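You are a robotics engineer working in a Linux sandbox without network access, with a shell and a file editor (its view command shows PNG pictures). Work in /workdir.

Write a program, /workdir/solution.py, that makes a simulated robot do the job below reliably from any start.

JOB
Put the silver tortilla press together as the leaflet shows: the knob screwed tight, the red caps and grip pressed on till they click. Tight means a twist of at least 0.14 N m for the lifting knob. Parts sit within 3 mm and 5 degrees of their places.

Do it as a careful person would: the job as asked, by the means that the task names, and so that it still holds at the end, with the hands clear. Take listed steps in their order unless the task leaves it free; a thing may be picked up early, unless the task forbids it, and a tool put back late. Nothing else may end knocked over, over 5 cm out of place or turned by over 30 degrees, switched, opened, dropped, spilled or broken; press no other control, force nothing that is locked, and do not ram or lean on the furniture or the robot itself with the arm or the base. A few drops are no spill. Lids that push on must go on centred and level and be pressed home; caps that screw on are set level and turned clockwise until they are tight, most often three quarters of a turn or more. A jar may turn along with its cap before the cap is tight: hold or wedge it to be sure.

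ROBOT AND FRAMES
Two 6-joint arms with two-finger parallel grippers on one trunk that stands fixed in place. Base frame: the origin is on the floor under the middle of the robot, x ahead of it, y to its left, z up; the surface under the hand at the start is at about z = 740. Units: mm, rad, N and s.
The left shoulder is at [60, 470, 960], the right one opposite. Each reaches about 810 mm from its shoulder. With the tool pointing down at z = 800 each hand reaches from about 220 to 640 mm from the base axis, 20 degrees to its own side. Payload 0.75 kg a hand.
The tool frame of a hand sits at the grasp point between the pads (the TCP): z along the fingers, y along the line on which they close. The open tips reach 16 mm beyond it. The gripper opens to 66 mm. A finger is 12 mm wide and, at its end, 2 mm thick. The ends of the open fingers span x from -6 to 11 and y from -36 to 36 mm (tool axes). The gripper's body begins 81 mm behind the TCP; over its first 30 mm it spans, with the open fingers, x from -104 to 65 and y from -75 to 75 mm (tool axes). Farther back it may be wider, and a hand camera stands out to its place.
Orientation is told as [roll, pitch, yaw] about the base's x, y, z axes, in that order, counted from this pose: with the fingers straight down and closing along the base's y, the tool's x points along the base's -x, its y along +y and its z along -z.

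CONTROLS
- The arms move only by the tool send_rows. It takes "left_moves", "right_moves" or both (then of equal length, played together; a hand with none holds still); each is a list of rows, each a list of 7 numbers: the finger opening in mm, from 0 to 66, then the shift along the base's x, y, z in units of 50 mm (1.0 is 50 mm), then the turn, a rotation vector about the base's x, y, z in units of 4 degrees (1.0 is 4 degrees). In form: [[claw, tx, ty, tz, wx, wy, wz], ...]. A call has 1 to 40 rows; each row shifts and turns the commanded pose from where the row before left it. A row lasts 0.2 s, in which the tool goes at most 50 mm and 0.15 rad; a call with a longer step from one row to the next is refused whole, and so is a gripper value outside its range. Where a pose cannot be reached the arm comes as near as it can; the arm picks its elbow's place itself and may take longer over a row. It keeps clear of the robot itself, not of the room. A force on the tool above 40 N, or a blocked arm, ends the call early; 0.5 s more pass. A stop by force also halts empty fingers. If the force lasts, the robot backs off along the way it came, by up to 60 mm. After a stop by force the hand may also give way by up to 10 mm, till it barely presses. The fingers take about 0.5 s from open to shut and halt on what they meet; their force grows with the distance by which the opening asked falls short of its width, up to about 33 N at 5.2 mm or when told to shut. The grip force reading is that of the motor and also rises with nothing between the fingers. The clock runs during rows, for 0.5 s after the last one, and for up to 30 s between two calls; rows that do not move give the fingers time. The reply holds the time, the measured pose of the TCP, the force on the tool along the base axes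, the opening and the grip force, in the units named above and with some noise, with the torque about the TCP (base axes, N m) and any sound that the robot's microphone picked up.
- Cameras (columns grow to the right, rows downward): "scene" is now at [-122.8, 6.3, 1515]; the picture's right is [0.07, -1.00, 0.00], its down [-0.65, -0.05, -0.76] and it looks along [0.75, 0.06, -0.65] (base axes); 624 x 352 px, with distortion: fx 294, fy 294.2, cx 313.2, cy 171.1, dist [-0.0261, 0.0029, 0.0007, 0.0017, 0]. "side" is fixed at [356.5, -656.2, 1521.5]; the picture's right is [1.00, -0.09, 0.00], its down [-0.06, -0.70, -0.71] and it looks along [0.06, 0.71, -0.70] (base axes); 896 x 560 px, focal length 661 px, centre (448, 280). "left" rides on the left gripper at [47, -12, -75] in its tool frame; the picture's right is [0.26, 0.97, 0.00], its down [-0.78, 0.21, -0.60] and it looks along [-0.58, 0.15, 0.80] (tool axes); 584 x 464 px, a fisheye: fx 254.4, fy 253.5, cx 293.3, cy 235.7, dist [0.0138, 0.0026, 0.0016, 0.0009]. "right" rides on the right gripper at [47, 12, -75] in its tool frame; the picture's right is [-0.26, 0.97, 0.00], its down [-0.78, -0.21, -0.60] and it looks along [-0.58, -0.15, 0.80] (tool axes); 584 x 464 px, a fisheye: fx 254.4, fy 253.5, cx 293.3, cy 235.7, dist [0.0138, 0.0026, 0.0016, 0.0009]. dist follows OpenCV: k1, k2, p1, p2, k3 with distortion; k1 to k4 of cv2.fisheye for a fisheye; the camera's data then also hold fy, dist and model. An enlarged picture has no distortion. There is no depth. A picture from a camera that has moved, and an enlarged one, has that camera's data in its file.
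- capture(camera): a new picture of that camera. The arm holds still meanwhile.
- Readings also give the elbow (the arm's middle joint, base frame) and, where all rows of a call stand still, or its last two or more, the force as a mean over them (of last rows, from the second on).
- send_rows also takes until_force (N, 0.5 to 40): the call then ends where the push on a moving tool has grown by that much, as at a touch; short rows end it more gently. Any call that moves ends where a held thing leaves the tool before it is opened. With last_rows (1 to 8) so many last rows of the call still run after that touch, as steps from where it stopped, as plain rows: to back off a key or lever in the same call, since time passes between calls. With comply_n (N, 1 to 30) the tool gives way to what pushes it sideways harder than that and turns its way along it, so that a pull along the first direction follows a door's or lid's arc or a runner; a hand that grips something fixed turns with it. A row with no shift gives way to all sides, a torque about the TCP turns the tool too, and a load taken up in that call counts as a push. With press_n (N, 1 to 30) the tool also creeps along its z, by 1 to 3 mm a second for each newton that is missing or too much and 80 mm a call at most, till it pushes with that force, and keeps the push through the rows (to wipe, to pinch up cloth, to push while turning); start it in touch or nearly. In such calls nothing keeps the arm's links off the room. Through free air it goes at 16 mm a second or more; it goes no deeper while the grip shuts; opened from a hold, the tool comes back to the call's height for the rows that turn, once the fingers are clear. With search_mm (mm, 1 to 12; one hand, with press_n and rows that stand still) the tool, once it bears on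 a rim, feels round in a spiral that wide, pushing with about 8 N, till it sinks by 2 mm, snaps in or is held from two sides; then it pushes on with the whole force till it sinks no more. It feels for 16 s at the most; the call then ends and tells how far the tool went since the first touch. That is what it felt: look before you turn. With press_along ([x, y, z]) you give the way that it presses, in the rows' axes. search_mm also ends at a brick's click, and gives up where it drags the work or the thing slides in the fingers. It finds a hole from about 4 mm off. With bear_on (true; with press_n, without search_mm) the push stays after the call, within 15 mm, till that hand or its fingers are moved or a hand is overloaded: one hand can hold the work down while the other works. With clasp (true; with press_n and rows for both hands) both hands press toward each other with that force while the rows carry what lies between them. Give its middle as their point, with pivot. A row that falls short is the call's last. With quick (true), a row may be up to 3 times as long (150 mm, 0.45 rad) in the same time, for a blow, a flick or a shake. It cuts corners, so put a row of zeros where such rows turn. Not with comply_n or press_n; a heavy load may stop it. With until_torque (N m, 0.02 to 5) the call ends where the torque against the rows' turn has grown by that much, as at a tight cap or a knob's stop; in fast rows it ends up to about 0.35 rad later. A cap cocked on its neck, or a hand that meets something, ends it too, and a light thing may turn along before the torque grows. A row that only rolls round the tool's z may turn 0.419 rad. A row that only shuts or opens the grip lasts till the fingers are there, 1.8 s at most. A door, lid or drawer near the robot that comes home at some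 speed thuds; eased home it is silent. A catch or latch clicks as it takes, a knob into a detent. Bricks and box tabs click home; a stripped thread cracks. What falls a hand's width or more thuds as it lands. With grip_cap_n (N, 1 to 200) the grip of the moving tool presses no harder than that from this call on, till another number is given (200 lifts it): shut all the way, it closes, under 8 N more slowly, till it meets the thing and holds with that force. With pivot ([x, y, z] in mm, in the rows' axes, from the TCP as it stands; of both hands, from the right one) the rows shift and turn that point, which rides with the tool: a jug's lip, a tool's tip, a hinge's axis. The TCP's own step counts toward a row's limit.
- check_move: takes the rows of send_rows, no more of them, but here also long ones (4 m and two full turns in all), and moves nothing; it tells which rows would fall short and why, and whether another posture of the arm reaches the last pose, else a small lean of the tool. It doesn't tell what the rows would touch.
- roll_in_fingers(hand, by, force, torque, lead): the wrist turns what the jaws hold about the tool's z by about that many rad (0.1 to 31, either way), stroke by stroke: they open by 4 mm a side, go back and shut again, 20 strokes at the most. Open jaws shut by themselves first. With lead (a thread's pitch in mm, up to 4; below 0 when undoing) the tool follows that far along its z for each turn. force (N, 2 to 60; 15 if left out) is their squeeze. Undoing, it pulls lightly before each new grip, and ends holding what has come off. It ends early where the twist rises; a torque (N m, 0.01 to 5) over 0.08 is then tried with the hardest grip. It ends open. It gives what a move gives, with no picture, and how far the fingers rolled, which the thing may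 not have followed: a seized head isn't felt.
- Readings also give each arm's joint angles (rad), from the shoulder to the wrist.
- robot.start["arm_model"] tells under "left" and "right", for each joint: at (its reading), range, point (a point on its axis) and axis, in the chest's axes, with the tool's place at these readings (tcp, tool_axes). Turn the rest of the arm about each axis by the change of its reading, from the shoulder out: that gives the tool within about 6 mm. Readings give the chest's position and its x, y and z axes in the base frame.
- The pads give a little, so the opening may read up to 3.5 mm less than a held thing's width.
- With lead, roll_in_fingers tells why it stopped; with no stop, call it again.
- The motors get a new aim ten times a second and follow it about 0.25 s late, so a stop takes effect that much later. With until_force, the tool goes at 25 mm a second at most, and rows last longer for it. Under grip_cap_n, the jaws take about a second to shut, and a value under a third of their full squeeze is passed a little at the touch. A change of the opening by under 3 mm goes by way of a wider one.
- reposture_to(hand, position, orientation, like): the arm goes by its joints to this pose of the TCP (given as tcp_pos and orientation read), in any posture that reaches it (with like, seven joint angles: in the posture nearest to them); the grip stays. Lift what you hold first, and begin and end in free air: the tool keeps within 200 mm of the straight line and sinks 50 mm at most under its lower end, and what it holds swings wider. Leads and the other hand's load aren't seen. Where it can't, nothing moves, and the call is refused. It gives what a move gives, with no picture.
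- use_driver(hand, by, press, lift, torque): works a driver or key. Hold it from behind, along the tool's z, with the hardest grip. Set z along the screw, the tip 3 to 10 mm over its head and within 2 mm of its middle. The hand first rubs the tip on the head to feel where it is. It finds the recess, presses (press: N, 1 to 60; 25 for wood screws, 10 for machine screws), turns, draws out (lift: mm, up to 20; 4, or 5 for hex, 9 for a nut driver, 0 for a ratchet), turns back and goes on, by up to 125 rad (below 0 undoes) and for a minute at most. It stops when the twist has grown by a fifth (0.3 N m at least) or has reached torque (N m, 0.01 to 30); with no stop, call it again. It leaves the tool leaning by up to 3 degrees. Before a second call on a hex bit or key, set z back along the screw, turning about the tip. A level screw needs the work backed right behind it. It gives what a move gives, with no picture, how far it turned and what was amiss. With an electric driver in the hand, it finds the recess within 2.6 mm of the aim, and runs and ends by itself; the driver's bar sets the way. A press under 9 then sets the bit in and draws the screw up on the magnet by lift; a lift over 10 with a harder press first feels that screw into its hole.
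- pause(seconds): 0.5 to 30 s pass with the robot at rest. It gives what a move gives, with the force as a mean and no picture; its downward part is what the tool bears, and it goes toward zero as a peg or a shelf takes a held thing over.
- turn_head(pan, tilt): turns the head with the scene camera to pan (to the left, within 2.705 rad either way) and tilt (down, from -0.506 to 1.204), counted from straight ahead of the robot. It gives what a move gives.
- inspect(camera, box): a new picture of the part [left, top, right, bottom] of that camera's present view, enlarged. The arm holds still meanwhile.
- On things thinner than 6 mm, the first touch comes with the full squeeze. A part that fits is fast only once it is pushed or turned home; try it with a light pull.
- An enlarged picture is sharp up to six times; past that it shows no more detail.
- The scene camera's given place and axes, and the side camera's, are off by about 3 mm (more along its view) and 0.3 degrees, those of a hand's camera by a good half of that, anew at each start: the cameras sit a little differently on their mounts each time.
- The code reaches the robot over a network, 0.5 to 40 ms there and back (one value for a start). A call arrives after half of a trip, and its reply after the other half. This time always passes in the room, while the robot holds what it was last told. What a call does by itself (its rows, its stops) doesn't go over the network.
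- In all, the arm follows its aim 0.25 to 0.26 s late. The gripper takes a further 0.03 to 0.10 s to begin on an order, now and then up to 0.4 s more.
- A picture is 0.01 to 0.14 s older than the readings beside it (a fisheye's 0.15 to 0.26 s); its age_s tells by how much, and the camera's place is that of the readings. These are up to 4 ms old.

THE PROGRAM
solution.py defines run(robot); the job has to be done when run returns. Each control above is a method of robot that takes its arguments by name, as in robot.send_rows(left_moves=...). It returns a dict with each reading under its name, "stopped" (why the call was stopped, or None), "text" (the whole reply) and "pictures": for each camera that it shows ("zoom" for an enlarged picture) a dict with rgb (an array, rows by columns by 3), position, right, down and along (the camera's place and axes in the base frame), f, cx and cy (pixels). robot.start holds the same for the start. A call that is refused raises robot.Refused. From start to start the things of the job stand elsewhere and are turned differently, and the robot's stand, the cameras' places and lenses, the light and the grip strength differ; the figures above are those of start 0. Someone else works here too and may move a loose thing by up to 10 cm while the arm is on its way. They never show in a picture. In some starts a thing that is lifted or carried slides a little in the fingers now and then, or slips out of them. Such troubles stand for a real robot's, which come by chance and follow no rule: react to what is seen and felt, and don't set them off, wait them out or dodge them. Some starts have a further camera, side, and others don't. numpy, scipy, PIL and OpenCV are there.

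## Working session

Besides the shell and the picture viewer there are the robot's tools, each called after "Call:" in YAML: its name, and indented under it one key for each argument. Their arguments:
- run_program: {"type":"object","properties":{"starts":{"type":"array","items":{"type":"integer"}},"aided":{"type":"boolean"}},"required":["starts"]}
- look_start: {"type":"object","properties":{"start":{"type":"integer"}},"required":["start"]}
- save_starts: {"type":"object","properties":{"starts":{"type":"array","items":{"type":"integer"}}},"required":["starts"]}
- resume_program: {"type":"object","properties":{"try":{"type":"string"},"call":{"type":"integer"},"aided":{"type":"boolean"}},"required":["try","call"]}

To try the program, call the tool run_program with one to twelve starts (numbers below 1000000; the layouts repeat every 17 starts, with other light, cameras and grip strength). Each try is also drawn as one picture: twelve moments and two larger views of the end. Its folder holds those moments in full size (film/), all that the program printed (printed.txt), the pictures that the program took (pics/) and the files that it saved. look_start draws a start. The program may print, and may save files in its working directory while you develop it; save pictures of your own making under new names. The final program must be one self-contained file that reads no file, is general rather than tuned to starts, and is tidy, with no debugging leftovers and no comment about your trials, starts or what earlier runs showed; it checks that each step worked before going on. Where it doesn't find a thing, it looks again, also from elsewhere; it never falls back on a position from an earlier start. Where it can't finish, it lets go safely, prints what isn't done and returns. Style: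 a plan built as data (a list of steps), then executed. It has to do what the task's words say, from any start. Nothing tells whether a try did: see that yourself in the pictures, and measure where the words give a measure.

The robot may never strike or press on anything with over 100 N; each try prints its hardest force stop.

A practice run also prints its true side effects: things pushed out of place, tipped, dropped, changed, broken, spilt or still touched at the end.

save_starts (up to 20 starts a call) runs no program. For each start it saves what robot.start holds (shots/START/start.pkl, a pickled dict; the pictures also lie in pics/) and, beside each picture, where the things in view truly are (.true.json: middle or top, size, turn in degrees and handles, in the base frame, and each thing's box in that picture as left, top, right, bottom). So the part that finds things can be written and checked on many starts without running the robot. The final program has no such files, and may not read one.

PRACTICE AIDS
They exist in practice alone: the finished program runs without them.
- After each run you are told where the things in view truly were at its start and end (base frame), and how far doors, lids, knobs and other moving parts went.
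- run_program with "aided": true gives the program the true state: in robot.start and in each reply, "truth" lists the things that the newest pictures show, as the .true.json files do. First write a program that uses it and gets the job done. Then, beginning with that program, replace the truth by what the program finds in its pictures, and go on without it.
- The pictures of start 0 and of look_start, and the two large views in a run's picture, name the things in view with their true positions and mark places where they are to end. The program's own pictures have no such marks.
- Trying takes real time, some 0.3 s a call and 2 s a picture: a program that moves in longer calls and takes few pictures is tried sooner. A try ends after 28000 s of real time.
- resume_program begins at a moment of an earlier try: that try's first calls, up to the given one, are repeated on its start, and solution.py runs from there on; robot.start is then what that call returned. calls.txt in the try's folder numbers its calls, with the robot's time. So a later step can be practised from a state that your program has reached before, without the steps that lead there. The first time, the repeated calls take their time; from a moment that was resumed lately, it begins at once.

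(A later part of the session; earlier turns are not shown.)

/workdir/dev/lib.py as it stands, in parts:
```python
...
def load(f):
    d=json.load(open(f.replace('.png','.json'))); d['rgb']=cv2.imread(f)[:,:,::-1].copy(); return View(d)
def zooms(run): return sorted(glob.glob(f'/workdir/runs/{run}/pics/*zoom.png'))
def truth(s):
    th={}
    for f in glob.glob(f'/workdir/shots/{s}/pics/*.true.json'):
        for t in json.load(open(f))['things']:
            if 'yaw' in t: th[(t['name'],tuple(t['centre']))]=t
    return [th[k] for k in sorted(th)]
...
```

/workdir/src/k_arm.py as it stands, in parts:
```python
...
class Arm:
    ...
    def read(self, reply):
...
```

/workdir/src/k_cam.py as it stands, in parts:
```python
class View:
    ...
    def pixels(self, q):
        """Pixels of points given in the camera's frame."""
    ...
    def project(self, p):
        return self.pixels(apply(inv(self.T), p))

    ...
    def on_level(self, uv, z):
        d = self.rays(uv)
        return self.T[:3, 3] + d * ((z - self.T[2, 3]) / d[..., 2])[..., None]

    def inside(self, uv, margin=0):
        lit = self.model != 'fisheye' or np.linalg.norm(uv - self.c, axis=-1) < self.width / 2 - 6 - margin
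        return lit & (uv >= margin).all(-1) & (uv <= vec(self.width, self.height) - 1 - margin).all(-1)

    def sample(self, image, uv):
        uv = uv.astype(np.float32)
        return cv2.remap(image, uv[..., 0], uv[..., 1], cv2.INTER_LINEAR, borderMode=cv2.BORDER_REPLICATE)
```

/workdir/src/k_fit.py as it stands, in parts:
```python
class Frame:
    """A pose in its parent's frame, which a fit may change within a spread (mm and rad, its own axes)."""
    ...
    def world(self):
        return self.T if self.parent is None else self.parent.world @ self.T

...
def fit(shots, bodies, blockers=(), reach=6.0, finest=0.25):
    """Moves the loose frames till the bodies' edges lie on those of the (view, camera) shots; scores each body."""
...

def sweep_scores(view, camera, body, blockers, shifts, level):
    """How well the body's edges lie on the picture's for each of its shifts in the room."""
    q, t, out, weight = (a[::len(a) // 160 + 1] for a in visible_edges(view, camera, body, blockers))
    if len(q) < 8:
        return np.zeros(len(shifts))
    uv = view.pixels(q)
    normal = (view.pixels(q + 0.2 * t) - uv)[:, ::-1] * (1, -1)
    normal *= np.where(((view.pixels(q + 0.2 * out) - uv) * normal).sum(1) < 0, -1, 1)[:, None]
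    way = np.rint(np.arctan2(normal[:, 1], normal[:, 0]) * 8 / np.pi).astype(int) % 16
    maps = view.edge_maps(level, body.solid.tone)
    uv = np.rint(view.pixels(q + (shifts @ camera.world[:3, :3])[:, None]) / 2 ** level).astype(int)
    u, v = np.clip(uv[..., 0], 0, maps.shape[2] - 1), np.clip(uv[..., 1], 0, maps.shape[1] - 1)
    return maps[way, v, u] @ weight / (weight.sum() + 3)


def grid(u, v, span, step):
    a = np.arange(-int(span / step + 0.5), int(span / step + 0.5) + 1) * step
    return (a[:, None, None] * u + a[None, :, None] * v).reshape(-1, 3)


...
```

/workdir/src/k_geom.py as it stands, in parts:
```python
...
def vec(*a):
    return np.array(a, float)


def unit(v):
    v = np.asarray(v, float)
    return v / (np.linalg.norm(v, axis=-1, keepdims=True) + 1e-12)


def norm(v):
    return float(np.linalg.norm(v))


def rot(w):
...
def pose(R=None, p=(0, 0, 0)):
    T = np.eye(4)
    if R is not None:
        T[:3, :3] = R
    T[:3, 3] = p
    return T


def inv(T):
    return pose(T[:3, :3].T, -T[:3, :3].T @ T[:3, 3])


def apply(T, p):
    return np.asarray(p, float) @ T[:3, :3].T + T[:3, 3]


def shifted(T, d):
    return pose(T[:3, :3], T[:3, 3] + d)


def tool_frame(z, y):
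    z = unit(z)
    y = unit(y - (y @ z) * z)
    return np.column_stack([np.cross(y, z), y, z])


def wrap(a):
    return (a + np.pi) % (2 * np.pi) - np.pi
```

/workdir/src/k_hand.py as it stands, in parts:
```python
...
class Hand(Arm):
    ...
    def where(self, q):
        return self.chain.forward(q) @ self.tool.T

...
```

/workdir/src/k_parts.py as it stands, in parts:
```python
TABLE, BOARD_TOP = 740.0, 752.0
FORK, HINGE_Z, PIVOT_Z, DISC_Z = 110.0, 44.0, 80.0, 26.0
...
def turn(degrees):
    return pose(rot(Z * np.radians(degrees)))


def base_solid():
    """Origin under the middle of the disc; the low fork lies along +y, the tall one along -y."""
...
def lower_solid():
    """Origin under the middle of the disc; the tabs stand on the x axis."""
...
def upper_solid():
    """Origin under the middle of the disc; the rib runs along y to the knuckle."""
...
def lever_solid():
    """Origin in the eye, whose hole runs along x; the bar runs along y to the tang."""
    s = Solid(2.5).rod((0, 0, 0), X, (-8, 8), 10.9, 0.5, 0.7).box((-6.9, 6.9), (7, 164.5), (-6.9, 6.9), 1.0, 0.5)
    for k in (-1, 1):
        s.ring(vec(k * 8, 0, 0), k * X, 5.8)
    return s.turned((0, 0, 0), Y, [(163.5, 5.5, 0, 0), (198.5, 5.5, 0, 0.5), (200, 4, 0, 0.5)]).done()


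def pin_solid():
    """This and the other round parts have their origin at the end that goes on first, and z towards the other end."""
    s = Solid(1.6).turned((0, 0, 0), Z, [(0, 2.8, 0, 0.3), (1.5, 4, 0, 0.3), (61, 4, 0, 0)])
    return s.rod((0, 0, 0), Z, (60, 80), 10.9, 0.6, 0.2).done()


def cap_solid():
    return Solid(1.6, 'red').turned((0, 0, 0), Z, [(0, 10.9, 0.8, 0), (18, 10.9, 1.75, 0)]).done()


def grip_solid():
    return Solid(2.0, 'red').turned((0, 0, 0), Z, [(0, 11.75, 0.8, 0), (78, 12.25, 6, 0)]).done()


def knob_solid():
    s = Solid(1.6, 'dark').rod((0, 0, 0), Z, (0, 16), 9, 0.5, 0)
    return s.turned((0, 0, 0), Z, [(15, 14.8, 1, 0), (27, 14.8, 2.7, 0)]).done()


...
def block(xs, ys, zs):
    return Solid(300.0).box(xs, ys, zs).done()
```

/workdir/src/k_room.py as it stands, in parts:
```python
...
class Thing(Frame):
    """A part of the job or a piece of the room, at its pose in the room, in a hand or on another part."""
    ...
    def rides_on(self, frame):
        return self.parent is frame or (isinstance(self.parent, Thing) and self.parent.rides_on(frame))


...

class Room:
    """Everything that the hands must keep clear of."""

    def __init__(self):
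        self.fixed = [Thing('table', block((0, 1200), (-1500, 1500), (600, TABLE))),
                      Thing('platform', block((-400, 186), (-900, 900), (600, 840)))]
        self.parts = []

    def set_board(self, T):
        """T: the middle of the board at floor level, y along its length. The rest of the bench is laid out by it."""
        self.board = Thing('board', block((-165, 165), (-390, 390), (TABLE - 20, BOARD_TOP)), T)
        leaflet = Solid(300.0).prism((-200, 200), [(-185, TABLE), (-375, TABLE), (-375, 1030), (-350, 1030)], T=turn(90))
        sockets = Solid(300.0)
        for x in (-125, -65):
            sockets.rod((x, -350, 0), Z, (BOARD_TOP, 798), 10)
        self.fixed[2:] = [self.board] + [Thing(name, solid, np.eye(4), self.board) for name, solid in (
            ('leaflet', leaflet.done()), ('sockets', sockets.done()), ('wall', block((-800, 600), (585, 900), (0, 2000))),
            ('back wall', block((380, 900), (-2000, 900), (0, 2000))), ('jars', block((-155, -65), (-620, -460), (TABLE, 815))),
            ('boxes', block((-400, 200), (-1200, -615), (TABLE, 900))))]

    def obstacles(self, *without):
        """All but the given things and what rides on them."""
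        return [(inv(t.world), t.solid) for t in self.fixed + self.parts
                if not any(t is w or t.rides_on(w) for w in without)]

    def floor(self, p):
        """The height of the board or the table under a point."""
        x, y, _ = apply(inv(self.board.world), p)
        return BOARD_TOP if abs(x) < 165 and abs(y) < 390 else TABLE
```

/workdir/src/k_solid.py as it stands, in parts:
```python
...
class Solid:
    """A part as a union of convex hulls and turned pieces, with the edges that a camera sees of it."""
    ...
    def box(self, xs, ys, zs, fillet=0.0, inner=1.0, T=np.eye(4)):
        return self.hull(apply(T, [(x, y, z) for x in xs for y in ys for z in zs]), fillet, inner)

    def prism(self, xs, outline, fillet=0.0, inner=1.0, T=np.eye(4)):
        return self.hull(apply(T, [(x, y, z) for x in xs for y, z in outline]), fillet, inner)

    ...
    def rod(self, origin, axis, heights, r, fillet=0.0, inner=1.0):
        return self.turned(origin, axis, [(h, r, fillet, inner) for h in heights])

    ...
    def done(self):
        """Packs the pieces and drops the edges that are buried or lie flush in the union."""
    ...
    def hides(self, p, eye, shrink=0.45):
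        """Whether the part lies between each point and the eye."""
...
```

View /workdir/pics/a.png

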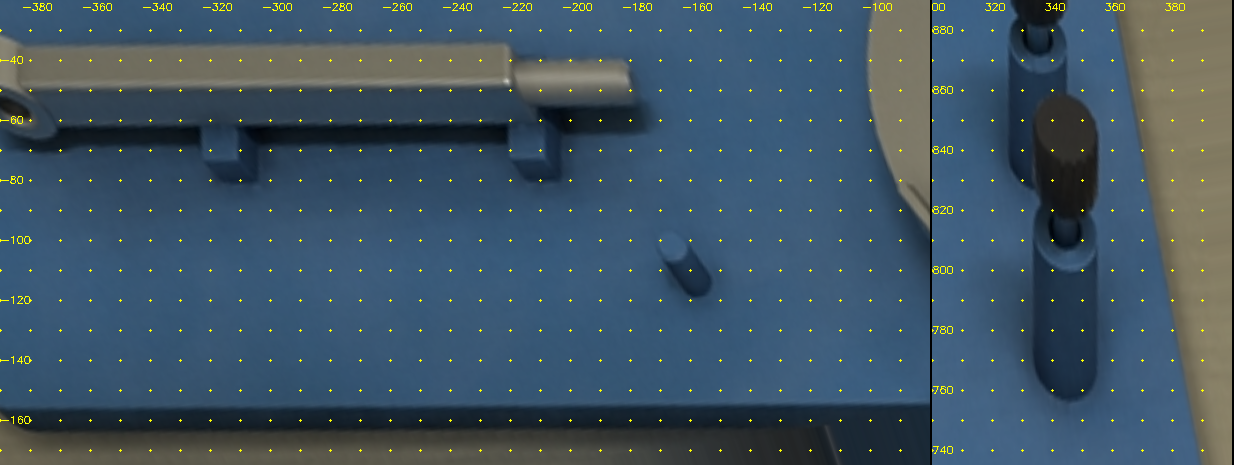

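```bash
cd /workdir; mkdir -p old; cp -r src old/src_ctx2; cp dev/ops.py dev/h.py old/; 
cat > src/k_kinds.py <<'EOF'
PINCH = vec(0.7, 0, 11)


class Grasp:
    """The tool's pose on a part, with the pads pinching it at a point where it is so wide."""

    def __init__(self, point, approach, closing, width, slant=0):
        R = tool_frame(approach, closing)
        self.T, self.width, self.slant = pose(R, point - R @ PINCH), width, slant


def lean(degrees, toward):
    return np.sin(np.radians(degrees)) * toward - np.cos(np.radians(degrees)) * Z


def flat_grasps(point, closing, width, slants, roll=0):
    """Pinches of two upright faces, the hand either way round."""
    R = rot(np.cross(Z, closing) * np.radians(roll))
    return [Grasp(point, R @ lean(a, np.cross(Z, closing)), k * R @ closing, width, a) for a in slants for k in (1, -1)]


def round_grasps(height, width, slants):
    """Pinches of a round part; at slant 0 the fingers point along it, to the end that goes on first."""
    return [Grasp(height * Z, lean(a, X), Y, width, a) for a in slants]


class Kind:
    """A sort of part: its shape and weight, the tilts at which it rests, the turns that leave it the same, its grasps."""

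    def __init__(self, name, solid, weight, tilts, turns, grasps, hauls=()):
        self.name, self.solid, self.weight, self.tilts = name, solid, weight, tilts
        self.turns, self.grasps, self.hauls = np.array(turns), grasps, hauls
        self.points = solid.edges[::len(solid.edges) // 90 + 1, :3]
        self.round = len(turns) > 2

    def stands(self, step, tilts=None):
        """Its resting poses about the origin, a step in degrees apart."""
        found = []
        for tilt in self.tilts if tilts is None else tilts:
            for yaw in [0] if self.round and tilt % 180 == 0 else np.arange(0, 360, step):
                R = rot(Z * np.radians(yaw)) @ rot(X * np.radians(tilt))
                x, y, _ = R @ self.solid.centre
                found.append(pose(R, (-x, -y, -(self.solid.edges[:, :3] @ R[2]).min())))
        return found


def both_ways(*angles):
    return [k * a for a in angles for k in ((1, -1) if a else (1,))]


LEANS, SLANTS = both_ways(0, 15, 30, 40, 50, 58), both_ways(0, 20, 40, 48, 60, 75, 90, 115, 135, 150, 180)
SAME, ROUND = [turn(0)], [turn(a) for a in range(0, 360, 15)]
BASE = Kind('base', base_solid(), 16, (0,), SAME, [],
            flat_grasps(vec(0, -FORK, 56), X, 48.4, LEANS) + flat_grasps(vec(0, FORK, 38), X, 48.4, LEANS))
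LOWER = Kind('lower plate', lower_solid(), 1.2, (0,), [turn(0), turn(180)], flat_grasps(vec(97, 0, 15), X, 12.1, LEANS))
UPPER = Kind('upper plate', upper_solid(), 6.4, (0,), SAME, flat_grasps(vec(0, 12, 22), X, 11.6, LEANS),
             [g for roll in (0, 14, -14) for point, width in ((vec(0, 12, 27), 11.6), (vec(0, -45, 27), 11.6), (vec(0, 110, 13), 32))
              for g in flat_grasps(point, X, width, LEANS[3:], roll)])
LEVER = Kind('lever', lever_solid(), 0.9, (-1.4,), [turn(0), pose(rot(Y * np.pi))],
             flat_grasps(vec(0, 35, -1), X, 13.8, LEANS)[1::2])
PIN = Kind('pin', pin_solid(), 0.3, (0, 83.3), ROUND, round_grasps(71, 21.8, SLANTS[:-6]))
CAP = Kind('cap', cap_solid(), 0.1, (0, 90, 180), ROUND, round_grasps(11, 21.8, SLANTS[:-2]) + round_grasps(7, 21.8, [180]))
GRIP = Kind('grip', grip_solid(), 0.3, (0, 90), ROUND, round_grasps(50, 24, SLANTS[:-6]))
KNOB = Kind('knob', knob_solid(), 0.2, (0, 69.5, 180), ROUND, round_grasps(22.5, 29.6, SLANTS[:-6]) + round_grasps(19, 29.6, SLANTS[-6:-2]))
FEET = np.array([(x, y, 0.0) for x in (-56, 56) for y in (-56, 56)])
EOF
python3 - <<'EOF'
import re
p='/workdir/src/k_room.py'; s=open(p).read()
i=s.index('class Room:')
s=s[:i]+'''class Part(Thing):
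    def __init__(self, kind):
        super().__init__(kind.name, kind.solid)
        self.kind, self.found = kind, False

    @property
    def middle(self):
        return apply(self.world, self.solid.centre)

    def points(self, T=None):
        return apply(self.world if T is None else T, self.kind.points)


def shadow(*points):
    """The convex patch of the floor under the points."""
    return cv2.convexHull(np.vstack(points)[:, :2].astype(np.float32))


def apart(zone, points):
    """The least distance of the points from a list of patches; negative within one."""
    return min([-cv2.pointPolygonTest(patch, (float(x), float(y)), True) for patch in zone for x, y, _ in points] + [1e3])


class Room:
    """Everything that the hands must keep clear of."""

    def __init__(self):
        self.table = Thing('table', block((0, 1200), (-1500, 1500), (600, TABLE)))
        self.fixed = [self.table, Thing('platform', block((-400, 186), (-900, 900), (600, 840)))]
        self.board = Thing('board', Solid(12.0).box((-165, 165), (-390, 390), (TABLE, BOARD_TOP), 1.0).done())
        self.sockets = Thing('sockets', Solid(300.0), parent=self.board)
        for x in (-125, -65):
            self.sockets.solid.rod((x, -350, 0), Z, (BOARD_TOP, 796), 10.5)
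        self.sockets.solid.rod((-124, 160, 0), Z, (BOARD_TOP, 772), 6).done()
        self.parts = []

    def lay_out(self, T):
        """T: the middle of the board at floor level, y along its length. The rest of the bench is laid out by it."""
        self.board.T = T
        leaflet = Solid(300.0).prism((-205, 205), [(-180, TABLE), (-375, TABLE), (-375, 1040), (-345, 1040)], T=turn(90))
        self.fixed[2:] = [self.board, self.sockets] + [Thing(name, solid, np.eye(4), self.board) for name, solid in (
            ('rests', block((-90, -60), (205, 320), (TABLE, 762))), ('leaflet', leaflet.done()),
            ('wall', block((-800, 600), (585, 900), (0, 2000))), ('back wall', block((380, 900), (-2000, 900), (0, 2000))),
            ('jars', block((-165, -55), (-625, -456), (TABLE, 825))), ('boxes', block((-400, 200), (-1200, -615), (TABLE, 900))))]

    def obstacles(self, *without):
        """All but the given things and what rides on them."""
        return [(inv(t.world), t.solid) for t in self.fixed + [p for p in self.parts if p.found]
                if not any(t is w or t.rides_on(w) for w in without)]

    def inward(self, p):
        """How far points lie within the board's edge."""
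        return (vec(165, 390) - np.abs(apply(inv(self.board.T), p)[..., :2])).min(-1)

    def on_floor(self, p):
        """The points of the board or the table under the given ones."""
        return p * (1, 1, 0) + np.where(self.inward(p) > 0, BOARD_TOP, TABLE)[..., None] * Z

    def places(self, step):
        """A grid over the part of the bench where things of the job may lie."""
        p = apply(self.board.T, grid(X, Y, 570, step))
        x, y, _ = apply(inv(self.board.T), p).T
        return self.on_floor(p[(p[:, 0] > 190) & (x < 215) & (y < 540)])

    def standing(self, T):
        """The base's pose with its feet down, as seen from above the same."""
        flat = pose(rot(Z * np.arctan2(T[1, 0], T[0, 0])), T[:3, 3] * (1, 1, 0))
        z = self.on_floor(apply(flat, FEET))[:, 2]
        slope = z @ FEET / (4 * 56 ** 2)
        return shifted(flat @ pose(rot(np.cross(slope, Z))), z.mean() * Z)
'''
open(p,'w').write(s)
EOF
cat > src/k_find.py <<'EOF'
def find_board(view):
    """The pose of the blue board in a picture of the whole bench, or None."""
    c = view.level(0)
    blue = (c[..., 2] - c[..., 0] > 22) & (c[..., 2] > c[..., 1])
    count, labels, stats, _ = cv2.connectedComponentsWithStats(blue.astype(np.uint8))
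    if count < 2:
        return None
    uv = np.argwhere(labels == 1 + stats[1:, 4].argmax())[:, ::-1]
    middle, size, angle = cv2.minAreaRect(view.on_level(uv, BOARD_TOP)[:, :2].astype(np.float32))
    if abs(min(size) - 335) < 30 and abs(max(size) - 785) < 40:
        yaw = np.radians(angle + 90 * (size[0] > size[1]))
        return pose(rot(Z * wrap(2 * yaw) / 2), (*middle, 0))


def peaks(view, kind, stands, places, blockers, level, count, spacing):
    """The poses, out of the stands at the places, whose edges fit the picture best."""
    camera = Frame(view.T)
    places = places[view.inside(view.project(places), 3)]
    cells = np.unique((places[:, :2] - places[:, :2].min(0, initial=1e4)) // 260, axis=0, return_inverse=True)[1].ravel()
    scores = np.zeros((len(stands), len(places)))
    for cell in set(cells):
        some = places[cells == cell]
        middle = some.mean(0)
        for row, T in zip(scores, stands):
            body = Frame(shifted(T, middle), solid=kind.solid)
            row[cells == cell] = sweep_scores(view, camera, body, blockers, some - middle, level, 160 if spacing == 0 else 64)
    found = []
    while len(found) < count and scores.max(initial=0) > 0.03:
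        i, j = np.unravel_index(scores.argmax(), scores.shape)
        found.append(shifted(stands[i], places[j]))
        if spacing:
            scores[:, np.linalg.norm(places - places[j], axis=1) < spacing] = 0
        else:
            scores[[k for k, T in enumerate(stands) if norm(T[:3, :3] - stands[i][:3, :3]) < 0.5]] = 0
    return found


def toned(view, camera, body, blockers):
    """The share of a red or dark part that shows its tone in the picture."""
    solid, T = body.solid, body.world
    if solid.tone == 'any':
        return 1.0
    core = solid.centre * Z + (solid.edges[:, :3] - solid.centre * Z) * np.resize((0.3, 0.55, 0.8), len(solid.edges))[:, None]
    p = apply(T, core)
    for other in blockers:
        back = inv(other.world)
        p = p[~other.solid.hides(apply(back, p), apply(back, camera.world[:3, 3]))]
    if len(p) < 10:
        return 0.0
    image, to_camera = view.level(0, solid.tone), inv(camera.world)
    values = view.sample(image, view.pixels(apply(to_camera, p))[None])
    if solid.tone == 'red':
        return float((values > 40).mean())
    around = view.sample(image, view.pixels(apply(to_camera @ T, 3.2 * core - 2.2 * solid.centre * Z))[None])
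    return float((values > np.percentile(around, 25) + 40).mean())


def mouth_up(view, camera, cap):
    """Whether the cap's end that faces the camera is its open one; None if no end shows well."""
    M = inv(camera.world) @ cap.world
    eye = apply(inv(M), np.zeros(3))
    height = 0.0 if eye[2] < 9 else cap.solid.high[2]
    if abs(unit(eye - height * Z)[2]) < 0.33:
        return None
    disc = grid(X, Y, 8, 1.0)
    r = np.linalg.norm(disc, axis=1)
    red = view.sample(view.level(0)[..., 0], view.pixels(apply(M, disc + height * Z))[None])[0]
    return bool(np.percentile(red[r < 5.5], 12) < 0.87 * np.median(red[(r > 6) & (r < 8.5)]))


def turned_over(part):
    """The pose of a round part with its ends swapped."""
    return part.T @ pose(rot(X * np.pi), part.solid.high[2] * Z)


def examine(view, room, kind, guess, blockers):
    """The best resting pose near a guess, as a frame with its score."""
    camera, middle = Frame(view.T), apply(guess, kind.solid.centre)
    scale = view.f[0] / norm(middle - view.T[:3, 3])
    level = int(np.clip(np.log2(np.clip(kind.solid.radius / 30, 1.1, 2.6) * scale) + 0.5, 0, 2))
    places = room.on_floor(middle + grid(X, Y, 14 + 0.15 * kind.solid.radius, 1.3 * 2 ** level / scale))
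    step = np.clip(400 / kind.solid.radius, 4, 20)
    stands = kind.stands(step)
    if kind is LEVER:
        stands += [pose(rot(Z * np.arctan2(T[1, 0], T[0, 0])), T[:3, 3] + 7 * Z) for T in stands]
    best = Frame(guess, solid=kind.solid)
    for T in peaks(view, kind, stands, places, blockers, level, 3, 0):
        T = room.standing(T) if kind is BASE else T
        centre = Frame(pose(None, apply(T, kind.solid.centre)), (5, 5, 0.7, 0.02, 0.02, 0.15))
        body = Frame(inv(centre.T) @ T, parent=centre, solid=kind.solid)
        fit([(view, camera)], [body], blockers, 2 * 2 ** level / scale, 0.5 / scale)
        body.T, body.parent = body.world, None
        body.score *= toned(view, camera, body, blockers) ** 2
        best = max(best, body, key=lambda b: b.score)
    if kind is CAP and mouth_up(view, camera, best) == (apply(inv(best.T), view.T[:3, 3])[2] >= 9):
        best.T = turned_over(best)
    return best


def candidates(view, room, kind, blockers):
    """Where in a wide picture a part of this kind may be, likeliest first."""
    scale = view.f[0] / max(view.T[2, 3] - TABLE, 100) / 1.25
    level = int(np.clip(np.log2(2.5 * scale) + 0.5, 0, 2))
    stands = kind.stands({LEVER: 6, BASE: 20, UPPER: 20}.get(kind, 30), (0,) if kind in (CAP, KNOB) else None)
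    if kind is LEVER:
        stands = [shifted(T, 4 * Z) for T in stands[:len(stands) // 2]]
    places = room.places(1.3 * 2 ** level / scale)
    return peaks(view, kind, stands, places, blockers, level, 6, 24 + 0.3 * kind.solid.radius)
EOF
python3 - <<'EOF'
p='/workdir/src/k_fit.py'; s=open(p).read()
s=s.replace("def sweep_scores(view, camera, body, blockers, shifts, level):","def sweep_scores(view, camera, body, blockers, shifts, level, most=160):").replace("a[::len(a) // 160 + 1]","a[::len(a) // most + 1]")
open(p,'w').write(s)
EOF
cat > dev/t4.py <<'EOF'
import os,time; os.environ['MODS']='k_geom k_cam k_solid k_fit k_parts k_kinds k_room k_find'
exec(open('/workdir/dev/lib.py').read())
np.set_printoptions(precision=0,suppress=True,linewidth=200)
NAMES={'press base':BASE,'lower press plate':LOWER,'upper press plate':UPPER,'press lever':LEVER,'pivot pin':PIN,'lever grip':GRIP,'pin cap':CAP,'lifting knob':KNOB}
for s in map(int,sys.argv[1:]):
    r=f'037_start{s}'; v=load(sorted(glob.glob(f'/workdir/runs/{r}/pics/*scene.png'))[-1]); zs=[load(f) for f in zooms(r)]
    room=Room(); B=find_board(v); room.lay_out(B); print(s,'board',B[:2,3],np.degrees(np.arctan2(B[1,0],B[0,0])).round(1)); TR=truth(s%17); bl=[room.sockets]
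    for n,k in NAMES.items():
        t0=time.time(); c=candidates(v,room,k,[]); t1=time.time(); out=[]; tr=[t for t in TR if t['name']==n]; good=[]
        for T in c[:5]:
            m=apply(T,k.solid.centre); z=min(zs,key=lambda z:np.abs((z.project(m)-(312,176))/(312,176)).max())
            b=examine(z,room,k,T,bl); m=apply(b.T,k.solid.centre); t=min(tr,key=lambda t:norm(m-t['centre'])); ok=norm(m-t['centre'])<25
            out.append(f'{b.score:.2f}'+(f"*{m-t['centre']}y{np.degrees(np.arctan2(b.T[1,0],b.T[0,0])):.0f}/{t['yaw']:.0f} t{np.degrees(np.arccos(np.clip(b.T[2,2],-1,1))):.0f}/{t.get('tilt',0)}" if ok else ''))
            if ok: good.append(b)
        bl+=good[:len(tr)]
        print('  ',k.name[:5],' '.join(out),f'({t1-t0:.0f}+{time.time()-t1:.0f}s)')
EOF
(python3 dev/t4.py 19 20 > /tmp/o1 2>&1 &  python3 dev/t4.py 25 30 > /tmp/o2 2>&1; wait); cat /tmp/o1 /tmp/o2
```

```text
19 board [571. 164.] -0.1
   base 0.60*[1. 3. 2.]y-90/-90 t1/0 0.20 0.25 0.12 0.15 (3+3s)
   lower 0.80*[4. 7. 1.]y100/-81 t1/0 0.63 0.76 0.20 0.21 (1+1s)
   upper 0.71*[2. 2. 0.]y-94/-94 t1/0 0.35 0.23 0.19 0.35 (3+3s)
   lever 0.68 0.29 0.65 0.59 0.31 (4+4s)
   pin 0.34 0.40 0.31 0.52 0.42 (1+1s)
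   grip 0.93*[ 4.  6. -0.]y10/78 t0/0 0.75 0.94*[4. 5. 0.]y5/78 t0/0 0.42 0.04 (1+1s)
   cap 0.79*[ 1. -1. -0.]y-1/-147 t180/180 0.89*[ 2.  2. -0.]y-12/-50 t0/0 0.00 0.00 0.85 (0+0s)
   knob 0.81*[-0.  3.  0.]y-0/-7 t0/0 0.48 0.74 0.03 0.29 (0+1s)
20 board [628.  69.] 0.4
   base 0.68*[ 3. -2.  0.]y91/91 t0/0 0.24 0.16 0.20 0.13 (3+4s)
   lower 0.90*[ 5. -3. -0.]y90/-89 t0/0 0.61 0.67 0.17 0.20 (2+2s)
   upper 0.70*[ 1. -2. -0.]y-90/-89 t0/0 0.39 0.24 0.12 0.18 (3+3s)
   lever 0.61 0.63 0.32 0.32 0.32 (4+4s)
   pin 0.22 0.28 0.33 0.48 0.56 (2+1s)
   grip 0.92*[ 4. -2. -0.]y8/-26 t0/0 0.87 0.02 0.03 0.02 (1+1s)
   cap 0.75*[ 2. -1. -0.]y-4/23 t0/0 0.72*[ 1. -0. -0.]y-16/-16 t90/86 0.00 0.76 0.06 (0+0s)
   knob 0.77*[ 1. -1.  0.]y8/-76 t0/0 0.57 0.73 0.30 0.16 (0+1s)
25 board [583. 268.] 0.4
   base 0.61*[11.  6.  2.]y88/88 t1/0 0.21 0.13 0.19 0.11 (4+3s)
   lower 0.81*[13. 11.  0.]y91/-90 t1/0 0.58 0.72 0.11 0.12 (2+1s)
   upper 0.62*[15.  5.  1.]y178/178 t1/0 0.35 0.14 0.23 0.19 (3+3s)
   lever 0.53 0.32 0.50 0.59 0.46 (4+4s)
   pin 0.28 0.27 0.43 0.46 0.34 (2+1s)
   grip 0.85*[11.  4.  0.]y-87/92 t90/89 0.58 0.52*[22.  5.  0.]y93/92 t90/89 0.03 0.02 (2+1s)
   cap 0.79*[14.  3. -0.]y12/-21 t0/0 0.74*[12.  4. -0.]y-2/-36 t0/0 0.00 0.00 0.02 (0+0s)
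   knob 0.73*[18.  4.  0.]y-0/-45 t0/0 0.45 0.70 0.31 0.22 (0+1s)
30 board [571. 280.] 0.0
   base 0.67*[-1.  7.  1.]y-90/-90 t0/0 0.16 0.19 0.10 0.12 (2+3s)
   lower 0.90*[-1.  8. -0.]y94/93 t0/0 0.71 0.81 0.15 0.17 (1+1s)
   upper 0.39 0.75*[-2.  6. -0.]y-90/-90 t0/0 0.37 0.20 0.27 (2+3s)
   lever 0.56 0.34 0.41 0.51 0.49 (2+4s)
   pin 0.28 0.31 0.42 0.29 0.29 (1+1s)
   grip 0.93*[-1.  5.  0.]y4/91 t0/0 0.44 0.03 0.03 0.03 (1+1s)
   cap 0.89*[-1.  5. -0.]y-11/-39 t0/0 0.81*[-2.  6. -0.]y6/-132 t0/0 0.00 0.80 0.06 (0+0s)
   knob 0.67*[-1.  7.  0.]y-86/-81 t69/69 0.46 0.58 0.36 0.28 (0+1s)
```

```bash
cd /workdir; ls; ls src dev; wc -l src/*.py dev/*.py
```

```text
__pycache__
dev
old
pics
runs
shots
solution.py
src
start0
dev:
e1.py
e10.py
e11.py
e12.py
e13.py
e14.py
e15.py
e16.py
e17.py
e18.py
e19.py
e2.py
e20.py
e21.py
e22.py
e23.py
e24.py
e25.py
e26.py
e27.py
e28.py
e29.py
e3.py
e30.py
e4.py
e5.py
e6.py
e7.py
e8.py
e9.py
h.py
lg.py
lib.py
m1.py
m2.py
m3.py
m4.py
m5.py
m6.py
mk.sh
models.py
mont.py
ops.py
t1.py
t2.py
t3.py
t4.py
top.py

src:
k_arm.py
k_cam.py
k_find.py
k_fit.py
k_geom.py
k_grasp.py
k_hand.py
k_kin.py
k_kinds.py
k_parts.py
k_room.py
k_solid.py
   134 src/k_arm.py
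    92 src/k_cam.py
   108 src/k_find.py
   192 src/k_fit.py
    64 src/k_geom.py
    58 src/k_grasp.py
   127 src/k_hand.py
    56 src/k_kin.py
    65 src/k_kinds.py
    87 src/k_parts.py
   120 src/k_room.py
   156 src/k_solid.py
    22 dev/e1.py
    27 dev/e10.py
    13 dev/e11.py
    22 dev/e12.py
    15 dev/e13.py
    16 dev/e14.py
    16 dev/e15.py
     9 dev/e16.py
    13 dev/e17.py
    16 dev/e18.py
    16 dev/e19.py
    23 dev/e2.py
     9 dev/e20.py
    21 dev/e21.py
    13 dev/e22.py
    11 dev/e23.py
    26 dev/e24.py
    26 dev/e25.py
    19 dev/e26.py
    17 dev/e27.py
    19 dev/e28.py
    36 dev/e29.py
    25 dev/e3.py
    11 dev/e30.py
    21 dev/e4.py
    15 dev/e5.py
    26 dev/e6.py
    18 dev/e7.py
    17 dev/e8.py
    20 dev/e9.py
    58 dev/h.py
    10 dev/lg.py
    76 dev/lib.py
     9 dev/m1.py
    12 dev/m2.py
    13 dev/m3.py
     9 dev/m4.py
    25 dev/m5.py
    18 dev/m6.py
    53 dev/models.py
    14 dev/mont.py
   214 dev/ops.py
    12 dev/t1.py
    17 dev/t2.py
    11 dev/t3.py
    16 dev/t4.py
    24 dev/top.py
  2408 total
```

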